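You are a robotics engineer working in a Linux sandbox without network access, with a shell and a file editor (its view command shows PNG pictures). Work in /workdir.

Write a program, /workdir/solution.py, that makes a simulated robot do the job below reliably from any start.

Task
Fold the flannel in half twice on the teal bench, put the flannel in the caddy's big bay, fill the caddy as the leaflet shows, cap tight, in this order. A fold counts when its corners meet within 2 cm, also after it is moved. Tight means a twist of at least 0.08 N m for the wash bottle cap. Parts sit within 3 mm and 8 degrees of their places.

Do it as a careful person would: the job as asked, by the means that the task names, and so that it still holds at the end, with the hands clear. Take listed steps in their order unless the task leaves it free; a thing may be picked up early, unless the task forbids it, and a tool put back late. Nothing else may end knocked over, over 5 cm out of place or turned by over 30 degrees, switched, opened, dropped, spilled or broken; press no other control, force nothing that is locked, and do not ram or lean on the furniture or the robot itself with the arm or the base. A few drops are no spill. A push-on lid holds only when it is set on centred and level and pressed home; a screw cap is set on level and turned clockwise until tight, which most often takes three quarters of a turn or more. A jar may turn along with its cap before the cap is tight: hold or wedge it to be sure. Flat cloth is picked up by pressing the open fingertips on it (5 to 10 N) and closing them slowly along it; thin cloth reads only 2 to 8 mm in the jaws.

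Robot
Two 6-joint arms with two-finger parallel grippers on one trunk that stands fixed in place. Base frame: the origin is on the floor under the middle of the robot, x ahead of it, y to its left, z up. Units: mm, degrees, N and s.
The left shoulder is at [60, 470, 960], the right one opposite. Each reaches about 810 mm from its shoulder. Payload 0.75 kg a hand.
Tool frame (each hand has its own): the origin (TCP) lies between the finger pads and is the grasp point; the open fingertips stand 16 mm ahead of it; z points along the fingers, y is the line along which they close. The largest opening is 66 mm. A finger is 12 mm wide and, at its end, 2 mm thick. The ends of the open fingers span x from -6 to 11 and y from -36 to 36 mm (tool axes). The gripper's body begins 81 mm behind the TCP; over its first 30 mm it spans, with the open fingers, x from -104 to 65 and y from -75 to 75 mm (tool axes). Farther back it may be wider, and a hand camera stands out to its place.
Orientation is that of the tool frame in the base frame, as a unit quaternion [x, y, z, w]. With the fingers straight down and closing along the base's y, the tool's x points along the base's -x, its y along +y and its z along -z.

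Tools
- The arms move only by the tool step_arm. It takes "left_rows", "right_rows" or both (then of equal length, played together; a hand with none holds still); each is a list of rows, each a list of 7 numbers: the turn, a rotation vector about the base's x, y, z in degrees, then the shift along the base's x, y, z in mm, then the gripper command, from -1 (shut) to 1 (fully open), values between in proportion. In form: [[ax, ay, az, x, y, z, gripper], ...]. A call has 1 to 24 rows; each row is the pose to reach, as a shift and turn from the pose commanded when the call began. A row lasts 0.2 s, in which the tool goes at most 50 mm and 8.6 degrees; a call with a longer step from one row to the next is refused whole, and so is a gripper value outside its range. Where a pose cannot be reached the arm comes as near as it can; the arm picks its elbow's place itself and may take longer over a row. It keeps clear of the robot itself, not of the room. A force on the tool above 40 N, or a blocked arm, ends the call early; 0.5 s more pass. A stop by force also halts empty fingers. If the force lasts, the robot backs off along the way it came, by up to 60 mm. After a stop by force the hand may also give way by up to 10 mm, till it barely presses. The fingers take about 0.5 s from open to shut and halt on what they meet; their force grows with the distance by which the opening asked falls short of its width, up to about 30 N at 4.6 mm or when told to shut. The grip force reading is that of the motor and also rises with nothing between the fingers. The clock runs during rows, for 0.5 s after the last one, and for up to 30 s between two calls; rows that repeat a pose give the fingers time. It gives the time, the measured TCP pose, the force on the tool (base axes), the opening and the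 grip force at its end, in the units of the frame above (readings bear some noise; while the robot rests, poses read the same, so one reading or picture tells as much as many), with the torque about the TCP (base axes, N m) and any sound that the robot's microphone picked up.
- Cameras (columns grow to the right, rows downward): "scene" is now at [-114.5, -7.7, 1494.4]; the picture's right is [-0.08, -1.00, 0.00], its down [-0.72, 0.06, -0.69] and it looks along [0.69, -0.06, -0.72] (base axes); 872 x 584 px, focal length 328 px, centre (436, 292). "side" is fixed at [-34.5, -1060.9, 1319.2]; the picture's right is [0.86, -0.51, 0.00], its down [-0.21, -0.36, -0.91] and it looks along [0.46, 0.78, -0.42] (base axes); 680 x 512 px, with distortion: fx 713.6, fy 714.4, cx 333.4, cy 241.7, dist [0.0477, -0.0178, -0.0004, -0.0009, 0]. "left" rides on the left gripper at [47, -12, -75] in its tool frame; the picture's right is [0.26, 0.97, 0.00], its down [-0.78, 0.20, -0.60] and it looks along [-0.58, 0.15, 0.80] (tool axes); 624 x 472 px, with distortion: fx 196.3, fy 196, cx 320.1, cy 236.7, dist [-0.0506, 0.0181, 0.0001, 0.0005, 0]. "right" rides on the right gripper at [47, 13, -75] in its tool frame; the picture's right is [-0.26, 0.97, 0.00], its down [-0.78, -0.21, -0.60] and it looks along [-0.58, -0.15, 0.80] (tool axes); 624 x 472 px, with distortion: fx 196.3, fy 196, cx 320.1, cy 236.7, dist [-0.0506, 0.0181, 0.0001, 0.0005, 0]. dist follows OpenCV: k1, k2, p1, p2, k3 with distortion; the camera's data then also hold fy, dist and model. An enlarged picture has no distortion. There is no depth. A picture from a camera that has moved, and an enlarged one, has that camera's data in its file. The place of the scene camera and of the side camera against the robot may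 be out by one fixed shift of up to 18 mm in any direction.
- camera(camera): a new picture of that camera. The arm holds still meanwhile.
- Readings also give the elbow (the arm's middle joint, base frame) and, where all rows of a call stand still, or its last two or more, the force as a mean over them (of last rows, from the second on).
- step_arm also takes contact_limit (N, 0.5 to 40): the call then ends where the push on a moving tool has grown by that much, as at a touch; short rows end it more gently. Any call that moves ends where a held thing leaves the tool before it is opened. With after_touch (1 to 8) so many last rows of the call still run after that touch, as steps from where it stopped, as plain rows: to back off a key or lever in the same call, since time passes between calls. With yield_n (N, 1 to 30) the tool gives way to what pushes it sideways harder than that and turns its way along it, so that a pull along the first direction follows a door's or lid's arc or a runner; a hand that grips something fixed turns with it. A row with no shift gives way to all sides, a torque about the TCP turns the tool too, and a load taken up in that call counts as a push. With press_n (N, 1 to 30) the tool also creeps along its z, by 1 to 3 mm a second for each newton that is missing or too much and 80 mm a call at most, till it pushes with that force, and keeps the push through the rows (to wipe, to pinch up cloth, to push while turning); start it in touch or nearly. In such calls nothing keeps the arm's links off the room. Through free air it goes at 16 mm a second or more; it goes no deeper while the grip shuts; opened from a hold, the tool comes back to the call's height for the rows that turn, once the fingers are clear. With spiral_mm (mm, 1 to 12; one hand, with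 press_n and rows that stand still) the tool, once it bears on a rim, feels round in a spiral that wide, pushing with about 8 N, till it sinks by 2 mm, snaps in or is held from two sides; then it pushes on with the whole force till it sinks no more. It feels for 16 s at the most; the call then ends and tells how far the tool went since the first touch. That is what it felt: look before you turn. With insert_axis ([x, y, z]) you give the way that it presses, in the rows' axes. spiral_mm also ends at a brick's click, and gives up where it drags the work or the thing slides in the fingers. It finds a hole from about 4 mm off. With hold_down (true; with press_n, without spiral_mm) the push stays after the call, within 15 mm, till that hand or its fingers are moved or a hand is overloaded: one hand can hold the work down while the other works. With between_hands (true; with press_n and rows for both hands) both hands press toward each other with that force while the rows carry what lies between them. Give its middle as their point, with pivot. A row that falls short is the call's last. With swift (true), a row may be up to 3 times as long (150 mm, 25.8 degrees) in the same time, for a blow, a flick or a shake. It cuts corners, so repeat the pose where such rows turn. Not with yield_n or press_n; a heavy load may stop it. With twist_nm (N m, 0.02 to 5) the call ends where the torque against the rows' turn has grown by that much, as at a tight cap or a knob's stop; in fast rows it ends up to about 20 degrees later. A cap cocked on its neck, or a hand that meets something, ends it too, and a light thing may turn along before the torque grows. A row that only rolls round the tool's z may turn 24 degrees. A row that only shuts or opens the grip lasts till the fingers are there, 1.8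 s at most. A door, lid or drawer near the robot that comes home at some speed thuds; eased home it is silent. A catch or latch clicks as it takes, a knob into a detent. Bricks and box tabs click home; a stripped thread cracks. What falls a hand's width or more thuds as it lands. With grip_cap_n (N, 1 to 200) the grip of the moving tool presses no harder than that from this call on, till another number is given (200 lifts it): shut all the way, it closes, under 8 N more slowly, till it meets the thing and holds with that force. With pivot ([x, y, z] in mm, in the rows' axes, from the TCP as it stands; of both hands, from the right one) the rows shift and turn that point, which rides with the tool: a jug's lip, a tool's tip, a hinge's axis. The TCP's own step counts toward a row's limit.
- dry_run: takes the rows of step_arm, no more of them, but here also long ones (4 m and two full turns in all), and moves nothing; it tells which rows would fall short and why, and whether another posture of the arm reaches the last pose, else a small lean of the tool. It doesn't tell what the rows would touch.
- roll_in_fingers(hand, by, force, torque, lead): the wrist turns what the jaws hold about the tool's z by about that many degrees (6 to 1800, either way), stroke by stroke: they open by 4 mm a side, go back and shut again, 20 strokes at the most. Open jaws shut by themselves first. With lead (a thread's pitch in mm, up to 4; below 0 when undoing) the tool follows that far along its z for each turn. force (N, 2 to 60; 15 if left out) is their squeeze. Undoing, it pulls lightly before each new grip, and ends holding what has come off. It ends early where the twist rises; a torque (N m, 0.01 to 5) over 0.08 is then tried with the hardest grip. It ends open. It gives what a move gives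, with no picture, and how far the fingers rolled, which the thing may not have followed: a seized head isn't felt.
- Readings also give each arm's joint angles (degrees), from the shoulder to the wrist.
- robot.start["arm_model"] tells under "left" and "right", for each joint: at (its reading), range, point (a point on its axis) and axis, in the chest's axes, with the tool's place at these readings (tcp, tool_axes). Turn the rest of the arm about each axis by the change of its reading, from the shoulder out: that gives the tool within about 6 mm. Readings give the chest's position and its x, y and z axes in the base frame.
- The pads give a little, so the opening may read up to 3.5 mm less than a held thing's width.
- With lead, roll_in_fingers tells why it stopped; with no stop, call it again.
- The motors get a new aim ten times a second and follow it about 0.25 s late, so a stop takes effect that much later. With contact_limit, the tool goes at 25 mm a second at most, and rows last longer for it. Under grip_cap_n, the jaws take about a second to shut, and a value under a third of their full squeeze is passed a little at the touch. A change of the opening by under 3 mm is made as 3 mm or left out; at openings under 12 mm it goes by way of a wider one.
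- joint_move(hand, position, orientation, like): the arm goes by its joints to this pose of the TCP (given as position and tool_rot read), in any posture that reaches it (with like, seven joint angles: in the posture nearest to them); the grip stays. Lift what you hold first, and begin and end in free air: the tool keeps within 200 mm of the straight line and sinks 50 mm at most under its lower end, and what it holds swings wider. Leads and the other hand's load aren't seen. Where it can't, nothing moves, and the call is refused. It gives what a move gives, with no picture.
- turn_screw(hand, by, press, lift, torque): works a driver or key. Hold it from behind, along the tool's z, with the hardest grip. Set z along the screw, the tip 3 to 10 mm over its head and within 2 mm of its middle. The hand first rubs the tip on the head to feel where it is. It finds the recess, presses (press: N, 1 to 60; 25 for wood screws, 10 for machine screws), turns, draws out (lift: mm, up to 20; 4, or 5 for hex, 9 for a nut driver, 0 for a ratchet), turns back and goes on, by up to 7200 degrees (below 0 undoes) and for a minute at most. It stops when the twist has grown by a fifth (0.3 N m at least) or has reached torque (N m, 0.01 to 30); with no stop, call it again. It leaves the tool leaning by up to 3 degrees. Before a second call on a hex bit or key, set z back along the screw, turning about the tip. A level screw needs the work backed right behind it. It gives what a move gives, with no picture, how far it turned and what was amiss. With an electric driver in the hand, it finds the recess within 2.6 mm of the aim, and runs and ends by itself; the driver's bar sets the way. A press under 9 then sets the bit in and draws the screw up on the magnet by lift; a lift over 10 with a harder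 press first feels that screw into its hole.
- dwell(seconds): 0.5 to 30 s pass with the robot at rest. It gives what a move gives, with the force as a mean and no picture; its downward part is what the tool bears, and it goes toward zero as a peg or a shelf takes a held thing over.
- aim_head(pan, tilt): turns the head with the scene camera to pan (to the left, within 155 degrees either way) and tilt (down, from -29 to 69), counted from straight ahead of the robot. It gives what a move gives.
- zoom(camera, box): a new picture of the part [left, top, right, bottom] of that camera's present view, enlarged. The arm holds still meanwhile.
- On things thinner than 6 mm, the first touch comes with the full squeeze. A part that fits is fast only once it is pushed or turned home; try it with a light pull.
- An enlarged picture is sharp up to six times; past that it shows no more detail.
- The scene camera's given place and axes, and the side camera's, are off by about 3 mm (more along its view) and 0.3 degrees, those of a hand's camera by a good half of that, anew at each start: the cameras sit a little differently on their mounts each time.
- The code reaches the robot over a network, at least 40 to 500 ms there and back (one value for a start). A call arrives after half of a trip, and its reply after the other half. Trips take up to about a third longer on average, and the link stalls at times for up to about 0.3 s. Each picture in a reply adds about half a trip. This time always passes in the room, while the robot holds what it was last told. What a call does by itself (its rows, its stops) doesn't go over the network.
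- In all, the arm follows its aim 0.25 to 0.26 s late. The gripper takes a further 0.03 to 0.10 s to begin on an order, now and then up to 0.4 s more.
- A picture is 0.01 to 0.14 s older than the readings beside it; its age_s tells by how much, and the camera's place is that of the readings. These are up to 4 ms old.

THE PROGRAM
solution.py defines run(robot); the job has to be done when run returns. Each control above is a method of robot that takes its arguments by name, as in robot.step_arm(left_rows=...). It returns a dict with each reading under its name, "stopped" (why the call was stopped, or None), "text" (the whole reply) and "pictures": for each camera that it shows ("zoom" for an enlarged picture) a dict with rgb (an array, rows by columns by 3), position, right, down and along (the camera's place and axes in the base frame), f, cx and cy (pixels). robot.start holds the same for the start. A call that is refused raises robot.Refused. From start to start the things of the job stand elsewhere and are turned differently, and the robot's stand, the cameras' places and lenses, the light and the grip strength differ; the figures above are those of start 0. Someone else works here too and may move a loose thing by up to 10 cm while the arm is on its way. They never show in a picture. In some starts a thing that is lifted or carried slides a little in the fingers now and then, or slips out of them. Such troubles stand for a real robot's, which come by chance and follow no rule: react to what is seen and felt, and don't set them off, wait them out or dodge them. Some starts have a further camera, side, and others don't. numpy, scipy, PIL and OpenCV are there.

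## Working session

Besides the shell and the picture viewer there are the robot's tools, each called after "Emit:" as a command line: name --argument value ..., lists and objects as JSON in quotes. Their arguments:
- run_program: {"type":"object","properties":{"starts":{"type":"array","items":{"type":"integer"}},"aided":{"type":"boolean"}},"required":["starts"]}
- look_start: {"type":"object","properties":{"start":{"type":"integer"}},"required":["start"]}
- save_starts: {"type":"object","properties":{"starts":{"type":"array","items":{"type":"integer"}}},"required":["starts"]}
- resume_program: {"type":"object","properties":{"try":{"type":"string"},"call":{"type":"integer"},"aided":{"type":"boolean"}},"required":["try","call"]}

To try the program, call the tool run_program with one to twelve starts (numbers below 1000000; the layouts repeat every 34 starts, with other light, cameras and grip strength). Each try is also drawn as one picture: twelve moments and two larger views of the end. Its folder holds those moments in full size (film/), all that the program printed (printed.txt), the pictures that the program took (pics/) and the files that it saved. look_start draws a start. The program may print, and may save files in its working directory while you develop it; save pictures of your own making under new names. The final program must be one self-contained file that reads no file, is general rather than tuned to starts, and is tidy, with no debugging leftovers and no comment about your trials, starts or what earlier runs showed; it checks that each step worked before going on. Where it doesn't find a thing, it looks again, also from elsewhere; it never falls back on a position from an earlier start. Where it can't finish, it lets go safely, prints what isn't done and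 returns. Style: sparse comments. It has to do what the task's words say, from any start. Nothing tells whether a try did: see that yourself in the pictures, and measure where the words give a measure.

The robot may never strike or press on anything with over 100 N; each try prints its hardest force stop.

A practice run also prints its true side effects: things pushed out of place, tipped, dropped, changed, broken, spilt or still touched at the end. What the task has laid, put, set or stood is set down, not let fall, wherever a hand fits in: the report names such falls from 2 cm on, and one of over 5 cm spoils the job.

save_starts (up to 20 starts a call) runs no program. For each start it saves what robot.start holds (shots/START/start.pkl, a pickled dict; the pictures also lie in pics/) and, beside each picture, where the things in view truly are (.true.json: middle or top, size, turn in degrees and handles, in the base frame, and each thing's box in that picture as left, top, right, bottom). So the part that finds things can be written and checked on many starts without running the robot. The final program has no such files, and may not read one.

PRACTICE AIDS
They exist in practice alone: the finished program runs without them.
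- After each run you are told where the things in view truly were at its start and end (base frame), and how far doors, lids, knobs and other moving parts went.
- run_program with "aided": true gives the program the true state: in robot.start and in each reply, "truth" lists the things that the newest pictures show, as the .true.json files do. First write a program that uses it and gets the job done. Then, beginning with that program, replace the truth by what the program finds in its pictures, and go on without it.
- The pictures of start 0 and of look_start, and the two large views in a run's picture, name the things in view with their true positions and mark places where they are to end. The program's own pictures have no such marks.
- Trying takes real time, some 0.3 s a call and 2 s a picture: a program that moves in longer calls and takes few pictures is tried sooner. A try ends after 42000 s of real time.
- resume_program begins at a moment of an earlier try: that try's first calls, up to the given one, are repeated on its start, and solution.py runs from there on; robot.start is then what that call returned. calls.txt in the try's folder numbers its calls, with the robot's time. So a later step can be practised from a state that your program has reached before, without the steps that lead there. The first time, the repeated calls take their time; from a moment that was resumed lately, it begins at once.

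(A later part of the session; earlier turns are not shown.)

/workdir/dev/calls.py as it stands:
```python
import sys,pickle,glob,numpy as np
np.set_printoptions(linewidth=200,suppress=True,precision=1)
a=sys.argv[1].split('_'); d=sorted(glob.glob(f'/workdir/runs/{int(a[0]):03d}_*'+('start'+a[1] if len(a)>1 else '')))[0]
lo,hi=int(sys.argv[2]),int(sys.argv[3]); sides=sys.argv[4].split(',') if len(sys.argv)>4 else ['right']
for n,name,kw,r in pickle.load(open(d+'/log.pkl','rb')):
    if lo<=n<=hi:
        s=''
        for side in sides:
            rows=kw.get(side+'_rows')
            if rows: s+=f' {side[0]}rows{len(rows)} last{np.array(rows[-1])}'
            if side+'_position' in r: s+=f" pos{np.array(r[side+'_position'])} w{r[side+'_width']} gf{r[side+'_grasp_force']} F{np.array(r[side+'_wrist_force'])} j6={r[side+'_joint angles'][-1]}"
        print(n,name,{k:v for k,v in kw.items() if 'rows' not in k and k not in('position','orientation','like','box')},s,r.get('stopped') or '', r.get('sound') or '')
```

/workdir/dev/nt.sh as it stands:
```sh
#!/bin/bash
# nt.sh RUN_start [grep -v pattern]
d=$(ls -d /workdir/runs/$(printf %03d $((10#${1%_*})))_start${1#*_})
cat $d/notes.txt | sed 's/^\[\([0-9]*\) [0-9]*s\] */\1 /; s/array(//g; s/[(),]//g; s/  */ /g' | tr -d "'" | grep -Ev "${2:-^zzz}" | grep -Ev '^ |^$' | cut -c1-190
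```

```bash
cd /workdir && cat src/p_parts.py
```

```text
# ---------------------------------------------------------------- the parts

PAD = vec(3.5, 0, 11)
# The ways to hold each kind: height of the pads, width, whether it is round there, squeeze, and a cost.
HOLDS = {
    "weight": [(29, 28, True, 30, 0)],
    "adapter": [(9.5, 38, True, 20, 0)],
    "stylus brush": [(27.5, 24.6, True, 15, 0)],
    "velvet brush": [(22, 34, False, 20, 0)],
    "bottle": [(48, 36, False, 15, 0), (72, 16, True, 20, 35)],
    "cap": [(9.5, 27, True, 12, 0)],
}
# The leaflet's steps: part, its place and turn in the caddy, and the height of what it has to pass over.
SEATS = [("weight", SHORT_PEG, 0, 30.5), ("adapter", TALL_PEG, 0, 42.5), ("adapter", TALL_PEG + 18 * UP, 0, 42.5),
         ("stylus brush", SOCKET, 0, 28), ("velvet brush", LONG_FRAME, 90, RIM), ("bottle", SQUARE_FRAME, 0, 28)]
CAP_ON, CAP_TRAVEL = 73.0, 6.0


class Part:
    def __init__(self, name):
        self.name, self.T, self.seat, self.upset = name, None, None, False

    @property
    def kind(self):
        return KINDS[self.name]


class Parts(Bench):
    """Finds the loose parts and moves them with the right hand."""

    def __init__(self, robot):
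        super().__init__(robot)
        self.parts = [Part(name) for name in KINDS for _ in range(2 if name == "adapter" else 1)]
        self.load = None

    def known(self, but=None):
        for part in self.parts:
            if part.seat is not None:
                part.T = self.caddy @ part.seat
        return [part for part in self.parts if part.T is not None and part is not but]

    def solids(self, but=None):
        room = [Solid(flat_pose(self.right.error[6] - 115, 0), 300, 700, -100, 95),
                Solid(self.leaflet @ pose((87, 0, 0)), 90, 214, 0, 310)]
        return room + caddy_solids(self.caddy) + [s for part in self.known(but) for s in part_solids(part.kind, part.T)]

    # Finding

    def take_stock(self, view, low, high):
        """Brings the places of the loose parts up to date from a view of the bench within these bounds."""
        view = copy.copy(view)
        view.hide(apply(self.caddy, box_corners((-165, -103, 0), (165, 103, RIM))), 1)
        view.hide(apply(self.leaflet, PAGE * (1, 0.98, 1)), 0)
        for part in self.known():
            if part.seat is not None:
                view.hide(apply(part.T, part.kind.points), 2)
        for name, kind in KINDS.items():
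            loose = [part for part in self.parts if part.name == name and part.seat is None]
            rests = kind.rests if any(part.upset for part in loose) else kind.rests[:len(loose) > 0]
            hits = [hit for rest in rests for hit in spot_parts(view, kind, low, high, rest)]
            for score, fit in sorted(hits, key=lambda hit: -hit[0] - 1.5 * hit[1].share):
                moves = [25 if part.T is None else norm((part.T - fit.T)[:2, 3]) for part in loose]
                if loose and min(moves) < 115 and view.sees(view.project(apply(fit.T, kind.middle)), 0):
                    note('  stock', name, score, fit.share, fit.count, fit.T[:3, 3], fit.T[:3, 2])  #dev
                    part = loose.pop(np.argmin(moves))
                    part.T = shifted(fit.T, UP * (BENCH - apply(fit.T, kind.points)[:, 2].min()))
                    view.hide(apply(fit.T, kind.points), 2)

    def outlooks(self, near=None):
        """Views of the bench, with their bounds: from the hand about a place, from the head, then from all over."""
        arm = self.right
        low, high = self.area + vec(-220, -520, 0), self.area + vec(330, -40, 0)
        spots = [low + (high - low) * vec(a, b, 0) for a, b in ((0.6, 0.75), (0.25, 0.75), (0.25, 0.3), (0.7, 0.3))]
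        for spot in ([] if near is None else [near]) + [None] + spots + [self.caddy[:3, 3]]:
            if spot is None:
                self.park(arm)
                yield self.scene(box_corners(low, high + 40 * UP)), low, high
                continue
            way, far = arm.bearing(spot), norm((spot - arm.shoulder)[:2])
            p = arm.shoulder + toward(way) * np.clip(far + 55, 260, 570)
            self.travel(hand_pose(vec(*p[:2], BENCH + 160), way, np.clip((far - 480) / 6, 0, 40)), width=OPEN)
            yield arm.look(np.r_[ring(150, 0), ring(110, 70)] + vec(*spot[:2], BENCH)), spot - 150, spot + 150

    def search(self, wanted, near=None):
        """Looks about until these parts are found. Returns whether they are."""
        for k, (view, low, high) in enumerate(self.outlooks(near)):
            keep_view(view, what='search', low=low, high=high)  #dev
            for part in wanted:
                part.upset |= part.T is None and (k > 1 or near is not None)
            self.take_stock(view, low, high)
            if all(part.T is not None for part in wanted):
                return True
        return False

    def closely(self, part, doubt, view=None):
        """The pose of a part that is about where it is thought to be, as the hand sees it; else None."""
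        view = view or self.right.look(widened(apply(part.T, part.kind.box), 18 + doubt))
        for other in self.known(part):
            if norm(apply(other.T, other.kind.middle) - view.eye) < norm(apply(part.T, part.kind.middle) - view.eye):
                view.hide(apply(other.T, other.kind.points))
        guesses = part.kind.either_way(part.T) if part.upset and part.seat is None else [part.T]
        fit, score, guess = max(((*locate(view, part.kind, T, standing_doubt(part.kind, T, doubt, 2, 1.5 * doubt)), T)
                                 for T in guesses), key=lambda hit: hit[0].share)
        note('  closely', part.name, score, fit.share, fit.count, gap(fit.T, part.T) / vec(1, 1, 1, DEG, DEG, DEG))  #dev
        keep_view(view, what='closely', name=part.name, T=fit.T, guess=part.T)  #dev
        enough = np.interp(score, (0.05, 0.1, 0.35, 0.4, 0.7, 0.9), (1.1, 0.8, 0.6, 0.5, 0.5, 0.38))
        return as_level_as(fit.T, guess) if fit.share > enough else None

    def in_hand(self, part, view, held):
        """The pose of the held part in the tool frame, or None if it is not seen there."""
        guess = view.tool @ held
        axes = lever(guess[:3, 3] - apply(view.tool, PAD)) @ np.kron(np.eye(2), view.tool[:3, :3])
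        for doubt in ((1, 0.4, 1.5, 0.8, 1.2, 0.8), (4, 0.6, 4, 2, 8, 3)):
            fit, score = locate(view, part.kind, guess, axes @ np.diag(doubt * vec(1, 1, 1, DEG, DEG, DEG)))
            note('  in hand', part.name, score, fit.share, fit.count, gap(inv(view.tool) @ fit.T, held) / vec(1, 1, 1, DEG, DEG, DEG))  #dev
            keep_view(view, what='held', name=part.name, T=fit.T, guess=guess)  #dev
            if fit.share > 0.58 and fit.count > 30:
                return inv(view.tool) @ fit.T
        return None

    def caddy_in(self, view):
        """The caddy's pose as this view from the hand shows it."""
        for part in self.known():
            view.hide(apply(part.T, part.kind.points), 4)
        view.hide(apply(self.caddy, box_corners((-22, -93, 10), (155, 93, 24))))
        sigma = vec(2, 2, 2, 0.3 * DEG, 0.3 * DEG, 0.5 * DEG)
        fit = fit_caddy(view, self.caddy, np.diag(sigma ** 2))
        note('  caddy', fit.share, fit.count, gap(fit.T, self.caddy) / vec(1, 1, 1, DEG, DEG, DEG))  #dev
        if fit.share < 0.55 or fit.count < 60:
            return None
        self.caddy = flat_pose(*fit.T[:2, 3], heading(fit.T[:3, 0]))
        return fit.T

    # Planning

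    def awkwardness(self, T):
        """A cost of this pose for the right arm; infinite if it is out of its range."""
        arm = self.right
        roll = abs(wrap(facing_of(T) - arm.bearing(T[:3, 3])))
        stretch, (bend, down) = arm.stretch(T), arm.bend(T)
        if stretch > -3 or roll > 125 or bend > 115 or down < 0 or apply(T, BODY)[:, 2].min() < BENCH + 7:
            return np.inf
        return roll / 15 + max(0, stretch + 25) / 4 + max(0, 22 - bend)

    def grasps(self, part):
        """Ways to take a part, cheapest first: cost, tool pose in the part's frame, hold."""
        ways = []
        for hold in HOLDS[part.name]:
            height, _, is_round, _, cost = hold
            if lies(part.T):
                foot = heading(-part.T[:3, 2])
                poses = [(lean / 10, inv(part.T) @ hand_pose(apply(part.T, UP * (height + 1.5)), foot + turn, lean, foot))
                         for turn in (0, 180) for lean in (45, 38, 52, 0)]
            elif not stands(part.T):
                poses = [(0, inv(part.T) @ hand_pose(apply(part.T, UP * (height - 2.5)), facing, 53)) for facing in range(0, 360, 15)]
            else:
                poses = [(abs(lean) / 2 + 2 * abs(side) + 40 * bool(side),
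                          hand_pose((0, 0, height + abs(lean) / 20), facing, lean) @ pose(R=rot((side * DEG, 0, 0))))
                         for facing in range(0, 360, 15 if is_round else part.kind.turn)
                         for lean in (0, 8, 16, 23, 30, 36, 42, 48, -8, -16)
                         for side in ((0,) if is_round else (0, -10, 10, -20, 20, -30, 30))]
            ways += [(cost + more + self.awkwardness(part.T @ G @ pose(-PAD)), G @ pose(-PAD), hold) for more, G in poses]
        ways = [way for way in ways if way[0] < np.inf]
        solids = self.solids(part)
        for hold in HOLDS[part.name]:
            chosen = [k for k, way in enumerate(ways) if way[2] is hold]
            if chosen:
                poses = [part.T @ ways[k][1] @ pose((0, 0, -back)) for k in chosen for back in (0, 25)]
                room = clearance(poses, hand_points(min(hold[1] + 18, OPEN)), solids).reshape(-1, 2).min(1)
                for k, free in zip(chosen, room):
                    ways[k] = (ways[k][0] + crowding(free), *ways[k][1:])
        return sorted((way for way in ways if way[0] < np.inf), key=lambda way: way[0])

    def placings(self, part, held, width, target):
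        """The cheapest way to have the held part at this pose, or at one that looks the same: cost and pose."""
        turns = [target @ flat_pose(0, 0, yaw, 0) for yaw in range(0, 360, part.kind.turn or 15)]
        poses = [T @ inv(held) for T in turns]
        costs = [self.awkwardness(T) + self.awkwardness(shifted(T, 40 * UP)) if T[2, 2] < -0.55 else np.inf for T in poses]
        room = clearance(poses, hand_points(width + 10), self.solids(part))
        return min(((cost / 2 + crowding(free), T) for cost, free, T in zip(costs, room, turns)), key=lambda way: way[0])

    def travel(self, T, load=None, arm=None, **options):
        """Takes a hand up, over everything and down to T. load: points of what it holds, in its frame."""
        arm = arm or self.right
        arm.sync()
        points = hand_points(arm.width) if load is None else np.r_[hand_points(arm.width), load]
        solids = self.solids() + [Solid(flat_pose(0, 0), 2000, 2000, -100, 20 if load is not None else 85)]
        for height in range(0, 260, 10):
            ends = [arm.raised(end, height) for end in (arm.aim, T)]
            way = arm.arc(*ends, 25)
            if clearance(way, points, solids).min() >= 14:
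                break
        arm.go(ends[0], *arm.arc(*ends)[1:], T, **options)

    # Handling

    def still_fits(self, part, G, doubt):
        """Brings the part's pose up to date from close by. Returns whether the planned grasp of it is still good."""
        planned, part.T = part.T, self.closely(part, doubt)
        if part.T is None or norm(gap(part.T, planned) * vec(1, 1, 0, 0, 0, 40)) > 15:
            return False
        return self.right.stretch(part.T @ G) < 0

    def pick(self, part, target, near=None):
        """Takes a part so that it can be brought to the target. The load is then: part, pose in the hand, hold."""
        arm = self.right
        for _ in range(6):
            if part.T is None and not self.search([part], near):
                raise Trouble(f"the {part.name} was not found")
            ways = self.grasps(part)
            if not ways:
                raise Trouble(f"there is no way to take the {part.name}")
            cost, G, hold = min(((cost + min(self.placings(part, inv(G), hold[1], target)[0], 100), G, hold)
                                 for cost, G, hold in ways[:25]), key=lambda way: way[0])
            note('pick', part.name, cost, 'tilt', 180 - tilt_of(G), 'facing', facing_of(part.T @ G), hold)  #dev
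            opening, near = min(hold[1] + 18, OPEN), apply(part.T, part.kind.middle)
            above = max(part.kind.height - hold[0], 15 * lies(part.T)) + 14
            self.travel(part.T @ G @ pose((0, 0, -above - 30)), width=opening)
            if not self.still_fits(part, G, 6):
                continue
            arm.go(part.T @ G @ pose((0, 0, -above)), speed=80, trim=True)
            if not self.still_fits(part, G, 2):
                continue
            arm.go(part.T @ G, speed=50, trim=True)
            arm.settle(part.T @ G, PAD, within=1.2, depth=1.5, turn=2.0, tries=4)
            held = inv(arm.T) @ part.T
            arm.set_width(hold[1] + 5)
            arm.set_width(0, grip_cap_n=hold[3])
            note('  gripped', arm.width, float(arm.value('grasp_force')), gap(held, inv(G))[:3])  #dev
            if abs(arm.width - hold[1] + 1) < 4:
                self.load, part.T = (part, shifted(held, vec(0, -apply(held, UP * hold[0])[1], 0)), hold), None
                return
            self.let_go(part, hold)
        raise Trouble(f"the {part.name} could not be picked up")

    def let_go(self, part, hold):
        arm, self.load = self.right, None
        arm.set_width(min(hold[1] + 9, OPEN), 2)
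        arm.go(arm.aim @ pose((0, 0, -(part.kind.height - hold[0] + 25))), speed=60)

    def held_now(self, part, held, around):
        """Looks at the held part and at these points. Returns the view, and the part's pose in the hand."""
        arm = self.right
        view = arm.look(np.r_[apply(arm.T @ held, widened(part.kind.box, 8)), around])
        seen = self.in_hand(part, view, held)
        if seen is None and arm.width < 10:
            raise Stopped("the fingers hold nothing")
        held = held if seen is None else seen
        view.hide(apply(view.tool @ held, part.kind.points), 5)
        return view, held

    def insert(self, part, held, hold, seat, top):
        """Brings the held part over its seat, lowers it and lets go once it has gone in; else sets it down."""
        arm = self.right
        cost, target = self.placings(part, held, hold[1], self.caddy @ seat)
        if cost == np.inf or not hold[2] and abs(held[1, 2]) > 0.1:
            return self.set_down(part, held, hold)
        seat = inv(self.caddy) @ target
        over = top - seat[2, 3]
        self.travel(shifted(target, UP * (over + 12)) @ inv(held), apply(held, part.kind.points[::7]), speed=130)
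        for _ in range(5):
            view, held = self.held_now(part, held, apply(target, ring(80, 0)))
            caddy = self.caddy_in(view)
            if caddy is None:
                caddy = self.regain_caddy(part, held)
                self.travel(shifted(caddy @ seat, UP * (over + 12)) @ inv(held), apply(held, part.kind.points[::7]))
            target = caddy @ seat
            foot, ready = held[:3, 3], shifted(target, UP * (over + 3)) @ inv(held)
            arm.go(ready, speed=40, trim=True)
            arm.settle(ready, foot, within=1.0, depth=1.5, turn=1.2)
            if norm((apply(arm.T, foot) - target[:3, 3])[:2]) > 4:
                continue
            arm.go(shifted(target, UP * max(over - 8, -1)) @ inv(held), speed=25, trim=True)
            note('  entered', apply(arm.T, foot) - target[:3, 3], over, arm.value('wrist_force'))  #dev
            if apply(arm.T, foot)[2] - target[2, 3] < over - 4:
                arm.go(shifted(target, -2 * UP) @ inv(held), speed=35)
                note('  down', apply(arm.T, foot) - target[:3, 3], arm.value('wrist_force'))  #dev
                if np.abs(apply(arm.T, foot) - target[:3, 3]).max() < 4:
                    part.seat = seat
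                    return self.let_go(part, hold)
            arm.go(shifted(target, UP * (over + 7)) @ inv(held), speed=40)
        self.set_down(part, held, hold)

    def regain_caddy(self, part, held):
        """With a part in the hand: finds the caddy again in a wide view, or else with the scene camera."""
        view = self.right.look()
        view.hide(apply(view.tool @ held, part.kind.points), 5)
        caddy = self.caddy_in(view)
        if caddy is None:
            self.find_caddy()
        return self.caddy if caddy is None else caddy

    def set_down(self, part, held, hold):
        """Puts the held part on a free place of the bench where it is easy to take up again;
        on its side, unless it stood upright."""
        arm, kind, solids = self.right, part.kind, self.solids(part)
        spots = self.area + lattice((-120, -350, 0), (160, -170, 0), 20)
        room = np.min([solid.distance(spots + 10 * UP) for solid in solids], 0)
        spot = spots[np.argmax(np.minimum(room, 90) - abs(np.linalg.norm((spots - arm.shoulder)[:, :2], axis=1) - 400) / 8)]
        rest = np.eye(4)
        if not stands(arm.T @ held):
            rest = kind.on_side @ pose(R=rot(UP * -heading(held[2, :3]) * DEG))
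        turns = [flat_pose(*spot[:2], arm.bearing(spot) + yaw) @ rest for yaw in range(-180, 180, 15)]
        room = clearance([T @ inv(held) for T in turns], hand_points(hold[1] + 10), solids)
        again = [self.awkwardness(hand_pose(spot, heading(-T[:3, 2]), 45 * lies(T))) for T in turns]
        target = turns[np.argmin([self.awkwardness(T @ inv(held)) + min(crowding(free), 500) + min(cost, 100) * lies(T)
                                  for T, free, cost in zip(turns, room, again)])]
        note('set down', part.name, spot)  #dev
        self.travel(shifted(target, 20 * UP) @ inv(held), apply(held, kind.points[::7]), speed=130)
        held = self.held_now(part, held, ring(50, 0) + spot)[1]
        arm.go(shifted(target, 6 * UP) @ inv(held), speed=40, trim=True)
        arm.go(shifted(target, -2 * UP) @ inv(held), speed=25, trim=True)
        part.T = target
        self.let_go(part, hold)

    def unload(self):
        if self.load:
            self.rise(self.right, self.right.aim[2, 3] - BENCH + 35)
            self.set_down(*self.load)

    def seated(self, part):
        """How far over its seat the part is seen to stand; None if it is not seen there."""
        self.known()
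        view = self.right.look(np.r_[apply(part.T, part.kind.box), apply(self.caddy @ part.seat, ring(80, 0))])
        caddy = self.caddy_in(copy.copy(view))
        part.T = (self.caddy if caddy is None else caddy) @ part.seat
        planned, seen = part.T, self.closely(part, 2, view)
        if seen is None or norm((seen - planned)[:2, 3]) > 3:
            return None
        return seen[2, 3] - planned[2, 3]

    def put(self, name, seat, top):
        """Puts a part of this kind in a seat of the caddy, and sees that it is there."""
        arm, near = self.right, None
        part = min((part for part in self.parts if part.name == name and part.seat is None), key=lambda part: part.T is None)
        for _ in range(8):
            try:
                self.unload()
                self.pick(part, self.caddy @ seat, near)
                arm.go(arm.raised(arm.aim, arm.aim[2, 3] - BENCH + 15), speed=50)
                self.insert(*self.load, seat, top)
            except Stopped:
                if not self.load or arm.width < 10:
                    near, part.T, part.seat = apply(arm.T, PAD), None, None
                    self.let_go(part, HOLDS[name][0])
                continue
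            if part.seat is not None:
                rise = self.seated(part)
                note('SEATED', name, rise)  #dev
                if rise is not None and -6 < rise < 3.5:
                    return
                part.seat = None
        raise Trouble(f"the {name} could not be put in its place")

    # The cap

    def about(self, cap, roll):
        middle = apply(cap.T, 8 * UP)
        return hand_pose(middle, self.right.bearing(middle) + roll) @ pose((-1.5, 0, -PAD[2]))

    def twist(self, cap, by, step):
        """Grips the cap from above and turns it clockwise. Returns whether it resisted."""
        arm, resisted = self.right, False
        turns = np.arange(by / 2, -by / 2 - 0.1, -step)
        arm.go(*(self.about(cap, turn) for turn in np.linspace(arm.roll, turns[0], 4)[1:]), width=42, speed=120)
        arm.settle(self.about(cap, turns[0]), PAD, within=1.0, depth=1.5, turn=1.2)
        arm.set_width(32)
        arm.set_width(0, grip_cap_n=17)
        try:
            if abs(arm.width - 25.5) < 3:
                arm.follow([self.about(cap, turn) for turn in turns[1:]], twist_nm=0.12)
        except Stopped as stop:
            resisted = "torque" in str(stop)
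        note('  twist', by, resisted, turns[0] - arm.roll, arm.width, arm.value('wrist_torque'), arm.value('wrist_force'))  #dev
        arm.set_width(42)
        arm.sync()
        return resisted

    def unhooked(self, cap):
        """How high the cap stands. One that is caught on a fingertip comes free as the loose jaws roll round it."""
        arm, low = self.right, cap.T
        for roll in (40, 60, 80, None):
            rise = self.seated(cap)
            if rise is not None or roll is None:
                return rise
            cap.T = low
            arm.set_width(31)
            arm.go(self.about(cap, arm.roll + roll * np.sign(0.5 - arm.roll)), speed=60)
            arm.set_width(42, 2)

    def screw_down(self, cap):
        """Turns the cap until it is down on the bottle and twice in a row resists the twist."""
        arm = self.right
        self.known()
        above = apply(cap.T, 45 * UP)
        if norm(above - arm.aim[:3, 3]) > 60:
            self.travel(hand_pose(above, arm.bearing(above)), width=42)
        arm.go(hand_pose(above, arm.facing), width=42, speed=80)
        rise, stops = self.seated(cap), 0
        for _ in range(14):
            if rise is None or stops == 2:
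                break
            cap.T = shifted(cap.T, rise * UP)
            stops = stops + 1 if self.twist(cap, *((45, 2.5) if stops else (230, 4.8))) else 0
            rise = self.unhooked(cap)
            note('CAP', rise, stops, [(t['yaw'], t['foot_top_z'][0], t['centre']) for n in ('wash bottle cap', 'record wash bottle') for t in true_thing(self.robot, n)])  #dev
        arm.go(shifted(arm.aim, 40 * UP), speed=60)
        return stops == 2 and rise is not None and rise < -CAP_TRAVEL / 2

    def fill(self):
        self.search(self.parts)
        for name, at, yaw, top in SEATS[sum(part.seat is not None for part in self.parts):]:
            self.put(name, pose(at) @ flat_pose(0, 0, yaw, 0), top)
            checkpoint(self, 'part%d' % sum(p.seat is not None for p in self.parts))  #dev

    def cap_bottle(self):
        bottle, cap = (next(part for part in self.parts if part.name == name) for name in ("bottle", "cap"))
        if cap.seat is None:
            self.put("cap", bottle.seat @ pose((0, 0, CAP_ON)), FLOOR + bottle.kind.height)
        checkpoint(self, 'capon')  #dev
        if not self.screw_down(cap):
            raise Trouble("the cap is not screwed tight")


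def crowding(free):
    return np.inf if free < 2.5 else max(0, 12 - free) ** 2 / 3
```

```bash
cd /workdir/dev; ./nt.sh 162_7 'press|tips|slid' | awk '$1>285' | cut -c1-170 | head -42; cat ../src/d_shapes.py | sed -n 1,125p
```

```text
286 settle [-0.31 0.06 -0.11] [-0.08 0.08 0.07]
288 gripped 36.20 17.30 [0.26 0.2 0.11]
291 in hand adapter 0.95 0.92 148 [-1.12 -0.64 -2.31 0.21 -0.8 -0.03]
291 caddy 0.82 309 [-0.31 0.16 0.26 0.07 -0.13 -0.01]
292 settle [-0.21 -0.58 0.29] [ 0.11 0.02 -0.17]
293 entered [0.97 0.61 4.19] 11.50 [0.6 0.6 2.2]
294 down [ 1.09 0.33 -1. ] [-0.7 -1.4 4.2]
297 caddy 0.83 341 [ 0.3 -0.02 0.03 0.06 -0.11 -0.02]
297 closely adapter 0.98 0.83 169 [ 0.4 -0.56 -1.16 0.15 -0.12 0. ]
297 SEATED adapter -1.05
297 CHECKPOINT part3
297 pick stylus brush 2.01 tilt 0.00 facing 14.99 27.5 24.6 True 15 0
299 closely stylus brush 0.00 0.00 0 [0. 0. 0. 0. 0. 0.]
301 stock bottle 0.56 0.94 80 [ 385.26 -226.94 740.15] [0. 0. 1.]
301 stock stylus brush 1.00 0.91 39 [ 329.9 -477.88 752.64] [ 0.7 0.71 -0.01]
301 pick stylus brush 13.48 tilt 52.52 facing 45.20 27.5 24.6 True 15 0
303 closely stylus brush 0.83 0.58 73 [ 0.62 0.41 0.94 -0.01 0.01 1.28]
305 closely stylus brush 0.74 0.48 61 [ 0.42 0.16 1.59 0.01 -0.01 0.35]
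306 settle [-1.49 -0.86 0.29] [-0.33 0.09 -0.08]
307 settle [1.32 0.89 1.72] [ 0. -0.04 -0.06]
308 settle [ 1.21 1.39 -0.11] [ 0.15 -0.1 -0.08]
309 settle [-0.21 -0.01 -0.36] [ 0.06 0.1 -0.11]
311 gripped 23.60 15.10 [-0.09 0.2 0.37]
314 in hand stylus brush 0.33 0.39 33 [ 0.54 -0.47 1.43 0.25 -0.11 -0.32]
314 in hand stylus brush 0.39 0.59 53 [ 3.82 -0.84 -3.11 0.53 8.25 -1.11]
314 caddy 0.68 90 [-1.7 -0.37 -0.22 0.01 -0.04 0.05]
315 settle [-0.32 -0.56 0.25] [-0.22 -0.39 0.1 ]
316 entered [-0.42 1.48 7.49] 15.00 [-1. -3.3 4. ]
317 STOPPED right hand out of reach approached as far as the arm can
319 set down stylus brush [ 447.26 -361.87 740. ]
321 in hand stylus brush 0.47 0.34 31 [ 0.2 -0.19 1.25 0.05 0.17 -0.06]
321 in hand stylus brush 0.45 0.47 43 [ 1.74 -1.71 -0.41 0.81 8.99 -4.03]
325 pick stylus brush 1.74 tilt 0.00 facing 15.60 27.5 24.6 True 15 0
326 STOPPED right hand out of reach approached as far as the arm can
331 stock bottle 0.51 0.78 105 [ 384.85 -226.25 739.34] [-0. 0.01 1. ]
331 stock stylus brush 0.97 0.93 75 [ 386.06 -306.7 752.23] [0.86 0.51 0. ]
331 stock stand 0.92 1.00 79 [ 496.09 -238.15 739.72] [0.01 0.01 1. ]
331 TROUBLE Traceback most recent call last:
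<run_path>.Trouble: there is no way to take the stylus brush
333 stock bottle 0.80 0.81 120 [ 384.81 -224.91 739.94] [-0. 0. 1.]
333 stock velvet brush 0.80 0.57 148 [ 243.34 -269.5 739.93] [ 0. -0. 1.]
333 stock stylus brush 0.70 0.91 68 [ 386.09 -305.79 752.01] [0.83 0.55 0.01]
# ---------------------------------------------------------------- the parts: shapes (z from the foot) and colours

END_FOR_END = np.diag([1.0, -1.0, -1.0])


def lathe(*profile):
    return np.concatenate([ring(radius, z, 48) for radius, z in profile])


def block(a, b, low, high, rounding):
    ball = np.concatenate([ring(np.cos(t), np.sin(t), 16) for t in np.linspace(-np.pi / 2, np.pi / 2, 7)])
    middle, half = vec(0, 0, (low + high) / 2), vec(a, b, (high - low) / 2) - rounding
    signs = box_corners((-1, -1, -1), (1, 1, 1))
    return np.concatenate([middle + half * s + rounding * ball[(ball * s >= -1e-9).all(1)] for s in signs])


class Kind:
    """pieces: convex, top first. skin: those that bear its colour. colour: the bounds of its hue, strength and
    brightness (see tones). turn: after how many degrees it looks the same, 0 if round. label: a gap in the colour.
    rests: on how many of its foot, side and head it may come to rest."""

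    def __init__(self, pieces, skin, colour, turn=0, label=0, rests=1):
        self.pieces, self.skin, self.colour = pieces, np.concatenate(pieces[skin]), colour
        self.turn, self.label = turn, label
        self.points = np.concatenate(pieces)
        self.half, self.height = self.points[:, :2].max(0), self.points[:, 2].max()
        self.box = box_corners(np.r_[-self.half, 0], np.r_[self.half, self.height])
        self.middle = UP * (self.skin[:, 2].min() + self.skin[:, 2].max()) / 2
        self.on_side = pose(UP * self.half[1], rot((0, np.pi / 2, 0))) @ pose(-self.middle)
        self.rests = [np.eye(4), self.on_side, pose(UP * self.height, END_FOR_END)][:rests]

    def either_way(self, T):
        """T, and T turned end for end if the part can rest so."""
        other = T @ pose(2 * self.middle, END_FOR_END)
        other[2, 3] += apply(T, self.points)[:, 2].min() - apply(other, self.points)[:, 2].min()
        return [T, other] if lies(T) or len(self.rests) > 2 else [T]


def stands(T):
    return T[2, 2] > 0.7


def lies(T):
    return abs(T[2, 2]) <= 0.7


def as_level_as(T, guess):
    return nudged(guess, gap(T, guess) * vec(1, 1, 1, 0, 0, 1))


def standing_doubt(kind, T, shift, rise, turn):
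    """The root of the covariance of a part's pose that rests on something level."""
    turn = turn if kind.turn or lies(T) else 0.01
    return lever(-T[:3, :3] @ kind.middle) @ np.diag(vec(shift, shift, rise, 0.3 * DEG, 0.3 * DEG, turn * DEG))


KINDS = {
    "bottle": Kind([lathe((5.5, 80), (8, 77), (8, 65)), block(18, 18, 0, 65, 3.8)],
                   slice(1, 2), ((70, 145), (0.2, 2), (-2, 1)), 90, 40, 2),
    "velvet brush": Kind([block(50, 17, 7, 36, 4.8), block(48.5, 15.5, 0, 7.5, 1)],
                         slice(0, 2), ((-36, 14), (0.28, 1.05), (-2, 0.15)), 180),
    "weight": Kind([lathe((13, 36), (14, 35)), lathe((14, 35), (14, 22)), lathe((23.3, 22), (24, 21.3)),
                    lathe((24, 21.3), (24, 0.7), (23.3, 0))], slice(0, 4), ((-105, -48), (0.4, 4), (-2, 1)), rests=2),
    "stylus brush": Kind([lathe((6.8, 40), (12.3, 35.7), (12.3, 19.8)), lathe((4.65, 19.8), (4.65, 3), (2.8, 0))],
                         slice(0, 1), ((-13, 16), (0.68, 4), (-2, 1)), rests=3),
    "stand": Kind([lathe((5.7, 17)), lathe((20, 17)), lathe((20, 17), (20, 0))],
                  slice(1, 3), ((-50, -24), (0.32, 1.1), (-1.5, 1)), label=14),
    "adapter": Kind([lathe((4.05, 17.7)), lathe((18.5, 18), (19, 17.5)), lathe((19, 17.5), (19, 0))],
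                    slice(1, 2), ((-40, 40), (0.14, 0.4), (-0.35, 2)), rests=2),
    "cap": Kind([lathe((12.1, 18), (13.6, 15.3), (13.6, 0))],
                slice(0, 1), ((-40, 40), (0.13, 0.4), (-0.4, 2)), rests=3),
}


def tones(view):
    """Each pixel against the teal bench: the direction and the size of its change in log(R/G) and log(B/G),
    and its change in log(G)."""
    if not hasattr(view, "tones"):
        level = np.log(cv2.GaussianBlur(view.rgb.astype(np.float32), (0, 0), 0.7) + 12)
        t = np.dstack([level[..., 0] - level[..., 1], level[..., 2] - level[..., 1], level[..., 1]])
        some, teal = t[::4, ::4].reshape(-1, 3), vec(-0.22, -0.07, 4.9)
        bench = some[(np.abs(some - teal) < (0.15, 0.12, 0.5)).all(1)]
        t -= (np.median(bench, 0) if len(bench) > len(some) / 12 else teal).astype(np.float32)
        view.tones = np.degrees(np.arctan2(t[..., 1], t[..., 0])), np.hypot(t[..., 0], t[..., 1]), t[..., 2]
    return view.tones


def coloured(view, colour):
    like = (~view.hidden).astype(np.float32)
    for value, (low, high), edge in zip(tones(view), colour, (6, 0.06, 0.2)):
        like *= np.clip(np.minimum(value - low, high - value) / edge + 0.5, 0, 1)
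    return like


def closed(mask, radius):
    pad = int(radius) + 2
    grown = cv2.distanceTransform(np.pad(~mask, pad, constant_values=True).astype(np.uint8), cv2.DIST_L2, 5) <= radius
    return cv2.distanceTransform(grown.astype(np.uint8), cv2.DIST_L2, 5)[pad:-pad, pad:-pad] > radius


def likeness(view, kind, near):
    like = coloured(view, kind.colour)
    if kind.label:
        like = np.maximum(like, closed(cv2.blur(like, (3, 3)) > 0.5, kind.label / 2 * view.scale(near)) & ~view.hidden)
    return like


def outline_of(pieces, view, T, step=4.0):
    """Points on the outlines of convex pieces, each of which hides those after it, with outward normals."""
    found, covered = [], np.zeros(view.hidden.shape, np.uint8)
    for piece in pieces:
        pixels = np.clip(view.project(apply(T, piece)), -3000, 3000)
        hull = cv2.convexHull(pixels.astype(np.float32), returnPoints=False).ravel()
        loop = np.r_[hull, hull[0]]
        sides = np.diff(pixels[loop], axis=0)
        run = np.r_[0, np.cumsum(np.linalg.norm(sides, axis=1) + 1e-9)]
        count = int(np.clip(run[-1] / step, 16, 400))
        at = np.arange(0.5, count) * run[-1] / count
        local = np.stack([np.interp(at, run, piece[loop, k]) for k in range(3)], 1)
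        side = unit(sides[np.searchsorted(run, at) - 1])
        spots = view.project(apply(T, local))
        keep = view.sees(spots) & (view.pick(covered, spots) == 0)
        found.append((local[keep], spots[keep], np.c_[side[:, 1], -side[:, 0]][keep]))
        polygon = pixels[hull].round().astype(np.int32)
        cv2.fillConvexPoly(covered, polygon, 1)
```

```bash
cd /workdir/dev; python3 calls.py 162_7 311 330 right | cut -c1-250; cat ../src/b_arm.py
```

```text
311 step_arm {'grip_cap_n': 15}  rrows1 last[ 0.  0.  0.  0.  0.  0. -1.] pos[ 355.8 -444.4  761.9] w23.6 gf15.1 F[-1.3 -0.8  1.8] j6=-17.5  
312 step_arm {}  rrows2 last[ 0.2 -0.3 -0.5 -1.7 -3.9 19.8 -1. ] pos[ 355.1 -445.3  776.6] w23.6 gf15.4 F[ 5.5  2.  -5.5] j6=-18.2  
313 step_arm {}  rrows24 last[ 36.7 -83.3 -38.3 -42.9 318.1  40.2  -1. ] pos[ 314.7 -134.8  819.8] w23.6 gf15.0 F[-1.  -4.5  2.5] j6=140.0  
314 zoom {'camera': 'right'}   
315 step_arm {}  rrows4 last[ 0.5 -8.5 -0.6 -2.5 -5.4 -9.8 -1. ] pos[ 314.1 -135.6  812.3] w23.6 gf15.0 F[ 0.8 -0.4  2.5] j6=152.5  
316 step_arm {}  rrows3 last[ 0.6 -0.3  0.1  0.5  5.  -8.9 -1. ] pos[ 312.9 -134.5  802. ] w23.6 gf15.5 F[-1.  -3.3  4. ] j6=154.5  
317 step_arm {}  rrows2 last[ 0.1  0.2 -0.5  3.1 -2.  -9.8 -1. ] pos[ 312.8 -133.5  799.9] w23.6 gf14.9 F[-2.8 -5.3  5.1] j6=155.2  
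318 step_arm {}  rrows4 last[-0.  -0.1 -0.2  0.8 -3.4 38.2 -1. ] pos[ 314.3 -133.7  829.7] w23.6 gf15.0 F[ 0.4  4.6 -5.9] j6=149.3  
319 joint_move {'hand': 'right'}  pos[ 314.3 -133.9  829.8] w23.6 gf14.3 F[ 0.9 -0.6 -0.9] j6=149.4  
320 step_arm {}  rrows22 last[  -8.2    5.5   28.6   92.9 -159.4  -32.4   -1. ] pos[ 403.7 -292.3  799.1] w23.6 gf14.7 F[-2.5 -0.7  4.6] j6=175.3  
321 zoom {'camera': 'right'}   
322 step_arm {}  rrows2 last[ -0.1  -0.4   0.   -0.3  -0.5 -13.8  -1. ] pos[ 403.1 -293.3  786.6] w23.6 gf14.7 F[-3.  -2.8  4. ] j6=175.2  
323 step_arm {}  rrows2 last[-0.6 -0.2 -0.1  1.1 -3.4 -8.9 -1. ] pos[ 403.4 -293.6  777.6] w23.6 gf14.6 F[-3.3 -1.2  4.8] j6=174.9  
324 step_arm {}  rrows2 last[0. 0. 0. 0. 0. 0. 0.] pos[ 403.7 -293.9  777.8] w33.7 gf0.0 F[0.6 0.2 1.2] j6=174.9  
325 step_arm {}  rrows4 last[  0.5   0.2  -2.5 -11.2 -22.4  25.    0. ] pos[ 395.5 -313.5  799.4] w33.7 gf0.0 F[ 3.1  2.3 -5.6] j6=175.1  
326 step_arm {}  rrows22 last[-12.1  51.6  -7.8  53.2 -43.7  31.8   0.3] pos[ 408.4 -321.   863.5] w42.7 gf0.1 F[-0.7 -1.  -5. ] j6=174.7  
327 step_arm {}  rrows2 last[0. 0. 0. 0. 0. 0. 0.] pos[ 408.6 -320.8  863.7] w33.7 gf0.1 F[-0.1  1.3 -4.1] j6=175.0  
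328 step_arm {}  rrows4 last[ -0.1   0.1   0.5 -26.7  -9.   27.8   0. ] pos[ 388.  -327.7  896.9] w33.7 gf0.1 F[ 4.5  2.8 -3.1] j6=162.2  
329 joint_move {'hand': 'right'}  pos[ 387.9 -327.7  896.8] w33.7 gf0.0 F[ 0.4 -0.6  0.1] j6=162.5  
330 step_arm {}  rrows8 last[-12.7  40.9   1.5  77.2  26.6   4.9   1. ] pos[ 462.5 -300.   901. ] w65.6 gf0.0 F[-7.9 -2.7 -0.4] j6=175.3  
# ---------------------------------------------------------------- arms

JOINTS = [0, 1, 3, 4, 5, 6]
LINKS, REACH = 606.0, 597.0
WRIST = 200.0
TIP = 16.0
OPEN = 66.0
STIFFNESS = vec(250e3, 500e3, 400e3, 60e3, 150e3, 20e3)
# Unknowns of an arm: joint zeros, foot shift and turn, camera mount shift and turn, sag.
DOUBT = np.r_[[2 * DEG] * 6, 11, 11, 5, [0.35 * DEG] * 3, [0.5] * 3, [0.25 * DEG] * 3, [0.3 * DEG] * 2]


class Arm:
    """One arm, moved in the bench's frame. It learns how its readings differ from where it truly is."""

    def __init__(self, robot, side):
        self.robot, self.side, self.reply = robot, side, robot.start
        model = robot.start["arm_model"][side]
        chest = np.array(robot.start["chest position"], float)
        self.home = np.radians(model["at"])[JOINTS]
        self.limits = np.radians(model["range"])[JOINTS]
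        self.limits[2, 0] = 19 * DEG
        self.points = np.array(model["point"], float)[JOINTS] + chest
        self.axes = unit(np.array(model["axis"], float)[JOINTS])
        self.tool = pose(np.array(model["tcp"]) + chest, square_up(np.array(model["tool_axes"]).T))
        self.shoulder = self.points[1]
        self.error = np.zeros(len(DOUBT))
        self.error_cov = np.diag(DOUBT ** 2)
        self.sightings = []
        self.grip = 1.0
        self.take(robot.start)
        self.wide = View(robot.start["pictures"][side])
        self.mounts, self.lenses = [inv(self.read) @ self.wide.told], []
        self.lens = self.mounts[0]
        self.find_fingers(self.wide)
        self.rest()

    def _chain(self, q):
        R, t = np.eye(3), np.zeros(3)
        points, axes = np.zeros((6, 3)), np.zeros((6, 3))
        for j in range(6):
            points[j], axes[j] = R @ self.points[j] + t, R @ self.axes[j]
            turn = rot(axes[j] * (q[j] - self.home[j]))
            R, t = turn @ R, turn @ (t - points[j]) + points[j]
        T = pose(t, R) @ self.tool
        return T, np.r_[np.cross(axes, T[:3, 3] - points).T, axes.T], points

    def _true(self, q, error=None):
        e = self.error if error is None else error
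        T, J, points = self._chain(q)
        out = [norm((points[4] - points[j])[:2]) / 500 for j in (1, 2)]
        T, J, _ = self._chain(q + e[:6] + np.r_[0, e[18:20] * out, 0, 0, 0])
        foot = pose(self.shoulder + e[6:9], rot(e[9:12])) @ pose(-self.shoulder)
        return foot @ T, J

    def _solve(self, T, q, forward):
        """The joint angles, on from q, that come nearest to this pose."""
        (low, high), tried = self.limits.T, []
        for _ in range(30):
            now, J = forward(q)[:2]
            miss = gap(T, now) * vec(1, 1, 1, 200, 200, 200)
            tried.append((norm(miss), q))
            if norm(miss) < 0.01:
                break
            J = J * vec(1, 1, 1, 200, 200, 200)[:, None]
            for _ in range(3):
                step = np.linalg.solve(J.T @ J + 4 * np.eye(6), J.T @ miss)
                blocked = (q <= low) & (step < 0) | (q >= high) & (step > 0)
                if not blocked.any():
                    break
                J[:, blocked] = 0
            q = np.clip(q + step * 0.4 / max(np.abs(step).max(), 0.4), low, high)
        return min(tried, key=lambda pair: pair[0])[1]

    def take(self, reply):
        self.reply = reply
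        x, y, z, w = unit(self.value("tool_rot"))
        R = rot(unit(vec(x, y, z)) * 2 * np.arctan2(norm(vec(x, y, z)), w))
        self.read = pose(self.value("position"), R)
        self.q = self._solve(self.read, np.radians(self.value("joint angles"))[JOINTS], self._chain)

    def value(self, name):
        return np.array(self.reply[f"{self.side}_{name}"], float)

    @property
    def T(self):
        return self._true(self.q)[0] @ inv(self._chain(self.q)[0]) @ self.read

    @property
    def facing(self):
        return facing_of(self.aim)

    @property
    def roll(self):
        return wrap(self.facing - self.bearing(self.aim[:3, 3]))

    @property
    def width(self):
        return float(self.value("width"))

    def stretch(self, T):
        """How far beyond reach this tool pose lies (negative: within). Low down, the shoulder's range shortens it."""
        to = apply(T, (0, 0, -WRIST)) - self.shoulder - self.error[6:9]
        kink = 77.2 * DEG - self.limits[1, 1] - self.error[1] - np.arcsin(to[2] / norm(to))
        return norm(to) - min(REACH, LINKS * np.cos(max(kink, 0)))

    def bend(self, T):
        """By how many degrees the wrist is bent in this tool pose: in all, and downward."""
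        to = apply(T, (0, 0, -WRIST)) - self.shoulder
        rise = np.arcsin(to[2] / norm(to)) - np.arccos(min(norm(to) / LINKS, 1))
        along, under = (T[:3, 2] @ (toward(heading(to)) * np.cos(a) + UP * np.sin(a)) for a in (rise, rise - np.pi / 2))
        return np.degrees(np.arccos(along)), np.degrees(np.arctan2(under, along))

    def bearing(self, p):
        return heading(np.asarray(p)[:2] - self.shoulder[:2])

    # Seeing

    def _camera(self, q, error):
        return self._true(q, error)[0] @ self.lens @ pose(error[12:15], rot(error[15:18]))

    def _camera_slopes(self, q):
        T = self._camera(q, self.error)
        return T, np.stack([gap(self._camera(q, self.error + d), T) / d.sum()
                            for d in np.diag(DOUBT * 0.01)], 1)

    def camera_cov(self):
        H = self._camera_slopes(self.q)[1]
        return H @ self.error_cov @ H.T + spread(0.5, 0.15)

    def placed(self, view):
        view.tool = self.T
        view.T = view.tool @ self.lens @ pose(self.error[12:15], rot(self.error[15:18]))
        return view

    def look(self, around=None):
        """A picture from the hand, enlarged about these points if any are given."""
        if around is None:
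            picture = self.robot.camera(camera=self.side)["pictures"][self.side]
        else:
            box = self.placed(copy.copy(self.wide)).box_about(around)
            picture = self.robot.zoom(camera=self.side, box=box)["pictures"]["zoom"]
        view = View(picture)
        self.mounts = self.mounts[-30:] + [inv(self.read) @ view.told]
        self.read = view.told @ inv(mean_pose(self.mounts))
        self.q = self._solve(self.read, self.q, self._chain)
        self.placed(view)
        for side in (-1, 1):
            for part in FINGER:
                view.hide(apply(view.tool, (part + vec(0, self.width / 2, 0)) * vec(1, side, 1)))
        return view

    def find_fingers(self, view):
        lens = fit_fingers(view, mean_pose(self.mounts), self.width)
        if lens is not None:
            self.lenses.append(lens)
            self.lens = mean_pose(self.lenses)

    def learn(self, camera, cov):
        """Takes in that the camera, at the present joint readings, truly stands at this pose."""
        self.sightings.append((self.q.copy(), camera, np.linalg.inv(cov + spread(0.3, 0.08))))
        for _ in range(3):
            A, b = np.diag(DOUBT ** -2), -self.error / DOUBT ** 2
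            for q, seen, weight in self.sightings:
                T, H = self._camera_slopes(q)
                miss = gap(seen, T)
                weight = weight / (1 + (miss @ weight @ miss / 60 if _ else 0))
                A, b = A + H.T @ weight @ H, b + H.T @ weight @ miss
            self.error_cov = np.linalg.inv(A)
            self.error = self.error + self.error_cov @ b
        self.aim = self._true(self.goal)[0]

    # Moving

    def _lead(self, q):
        """How far each joint's command has to lead it: by its sag, by its friction on the side it moves to,
        and by what it gives under the tool's downward push."""
        T, J, points = self._chain(q)
        out = norm(((T[:3, 3] + points[4]) / 2 - self.shoulder)[:2])
        low = vec(-0.32, 0.1 - 0.0042 * out, -0.92, -0.04, -0.17, -0.2)
        high = vec(0.3, 0.28 - 0.0014 * out, -0.14, 0.08, 0.12, 0.25)
        return ((high + low) + self.trend * (high - low)) / 2 * DEG + self.bias - self.push * J[2] / STIFFNESS

    def rest(self):
        """Takes the arm to be held just where it is, as it is after a stop."""
        self.trend, self.bias, self.push, self.adrift = np.zeros(6), np.zeros(6), 0.0, True
        self.command, self.aim, self.goal = self._chain(self.q + self._lead(self.q))[0], self.T, self.q

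    def sync(self):
        """In free air: sets the commanded pose outright, if a stop has left it unknown, and bends a straight elbow."""
        if not self.adrift:
            return
        self.rest()
        T = self.commands([self.raised(self.aim, -99)])[0]
        half = rotvec_of(T[:3, :3]) / 2
        quaternion = np.r_[unit(half) * np.sin(norm(half)), np.cos(norm(half))]
        try:
            self.take(self.robot.joint_move(hand=self.side, position=T[:3, 3].tolist(), orientation=quaternion.tolist(),
                                             like=self.value("joint angles").tolist()))
        except self.robot.Refused:
            return self.rest()
        self.command, self.aim, self.goal, self.adrift = T, self.T, self.q, False

    def commands(self, path, trim=False):
        """The commands that take the tool along these poses. With trim, the last move's miss is made up for."""
        q, commands = self.q, []
        if path[-1][2, 3] > self.aim[2, 3] + 8:
            self.push = 0.0
        for T in path:
            goal = self._solve(T, q, self._true)
            trend = np.clip(self.trend + (goal - q) / (0.08 * DEG), -1, 1)
            if trim and not commands:
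                gain = np.where(trend * self.trend > 0, 1.0, 0.55) * vec(0.7, 0.7, 0.65, 0.45, 0.45, 0.45)
                self.bias = np.clip(self.bias + gain * (self.goal - q), -1.5 * DEG, 1.5 * DEG)
            self.bias = self.bias * np.exp(-np.abs(goal - q).max() / (40 * DEG))
            q, self.trend = goal, trend
            commands.append(self.holding(q))
        self.aim, self.goal = path[-1], q
        return commands

    def holding(self, q):
        aim = q + self._lead(q)
        aim[2] = max(aim[2], 15 * DEG)
        return self._chain(aim)[0]

    def follow(self, path, width=None, trim=False, **options):
        """Plays tool poses, one a row."""
        play({self: (self.commands(path, trim), self.grip_for(width))}, **options)

    def grip_for(self, width):
        return self.grip if width is None else np.clip(np.asarray(width) / 33 - 1, -1, 1)

    def go(self, *stops, **options):
        go({self: stops}, **options)

    def raised(self, T, height):
        """T lifted to at least this height over the bench, and drawn in if it has to be."""
        T = shifted(T, UP * max(BENCH + height - T[2, 3], 0))
        while self.stretch(T) > 0:
            T = shifted(T, -2 * toward(self.bearing(T[:3, 3])))
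        return T

    def arc(self, start, end, step=130.0):
        """Poses from start to end on an arc about the shoulder, so as to stay within reach and not wind the wrist up."""
        def unswung(T):
            way = self.bearing(T[:3, 3])
            turn = rot(UP * -way * DEG)
            roll = wrap(facing_of(T) - way)
            return vec(way, roll), pose(turn @ (T[:3, 3] - self.shoulder), rot(UP * -roll * DEG) @ turn @ T[:3, :3])

        (a, A), (b, B) = unswung(start), unswung(end)
        count = int(max(norm(end[:3, 3] - start[:3, 3]), 3 * abs(b - a)[1], 200 * norm(gap(B, A)[3:])) / step) + 1
        poses = []
        for s in np.linspace(0, 1, count + 1):
            (way, roll), T = (a + (b - a) * s) * DEG, nudged(A, gap(B, A) * s)
            poses.append(self.raised(pose(self.shoulder + rot(UP * way) @ T[:3, 3], rot(UP * (way + roll)) @ T[:3, :3]), -99))
        return poses[:-1] + [end]

    def swing(self, T, speed=230.0, **options):
        self.go(*self.arc(self.aim, T)[1:], speed=speed, **options)

    def settle(self, T, point=(0, 0, 0), within=0.8, depth=1.2, turn=1.0, tries=6):
        """Corrects the pose until this point of the tool lies so near to where T would have it."""
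        for left in range(tries, -1, -1):
            now = self.T
            miss, twist = apply(T, point) - apply(now, point), gap(T, now)[3:]
            near = norm(miss[:2]) <= within and abs(miss[2]) <= depth and norm(twist) <= turn * DEG
            note('   settle', miss, twist / DEG)  #dev
            if near or not left:
                return near
            R = rot(twist * np.clip(2 * norm(twist) / (turn * DEG) - 1, 0, 1)) @ now[:3, :3]
            miss[2] *= np.clip(2 * abs(miss[2]) / depth - 1, 0, 1)
            goal = pose(apply(now, point) + miss - R @ np.asarray(point, float), R)
            self.follow([goal], trim=True)

    def set_width(self, width, rows=1, **options):
        set_widths([self], width, rows, **options)


def play(moves, **options):
    """Sends commanded poses and grips, the same number for each arm."""
    arms = list(moves)
    count = len(moves[arms[0]][0])
    rows = {arm: [] for arm in arms}
    last = {arm: arm.command for arm in arms}
    for k in range(count):
        steps = {arm: gap(moves[arm][0][k], last[arm]) for arm in arms}
        parts = int(max(max(norm(d[:3]) / 49, norm(d[3:]) / (8.4 * DEG)) for d in steps.values())) + 1
        for arm in arms:
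            grip = np.broadcast_to(moves[arm][1], count)[k]
            rows[arm] += [(nudged(last[arm], steps[arm] * (i + 1) / parts), grip) for i in range(parts)]
            last[arm] = moves[arm][0][k]
    for first in range(0, len(rows[arms[0]]), 24):
        call = {}
        for arm in arms:
            batch = [(gap(T, arm.command), grip) for T, grip in rows[arm][first:first + 24]]
            call[f"{arm.side}_rows"] = [[float(v) for v in (*np.degrees(d[3:]), *d[:3], grip)] for d, grip in batch]
        reply = arms[0].robot.step_arm(**call, **options)
        stop = reply["stopped"] or next((name for name in reply if "out of reach" in name), None)
        for arm in arms:
            arm.take(reply)
            arm.command, arm.grip = rows[arm][first:first + 24][-1]
            if norm(gap(arm.command, arm.read) * vec(1, 1, 1, 200, 200, 200)) > 70:
                stop = stop or f"the {arm.side} hand did not get there"
        if stop:
            for arm in arms:
                arm.rest()
            raise Stopped(stop)


def go(stops, speed=200.0, width=None, trim=False, **options):
    """Moves each arm in straight lines through its tool poses, in step, easing out at the last."""
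    paths = {arm: [arm.aim] for arm in stops}
    legs = list(zip(*stops.values()))
    for leg in legs:
        steps = {arm: gap(T, paths[arm][-1]) for arm, T in zip(stops, leg)}
        shift, turn = (max(norm(d[part]) for d in steps.values()) for part in (slice(3), slice(3, 6)))
        count = int(max(shift / (0.2 * speed), turn / (min(7.5, speed / 15) * DEG))) + 1
        shares = np.arange(1, count + 1) / count
        if leg is legs[-1] and max(shift, 200 * turn) / count > 10:
            shares = np.r_[shares[:-1], 1 - 0.4 / count, 1 - 0.12 / count, 1 - 0.02 / count, 1]
        for arm, path in paths.items():
            path += [nudged(path[-1], steps[arm] * s) for s in shares]
    play({arm: (arm.commands(path[1:], trim), arm.grip_for(width)) for arm, path in paths.items()}, **options)


def set_widths(arms, width, rows=1, **options):
    """Moves the fingers, over so many rows, with the arms still."""
    play({arm: ([arm.command] * rows, np.linspace(arm.grip, arm.grip_for(width), rows + 1)[1:])
          for arm in arms}, **options)
```

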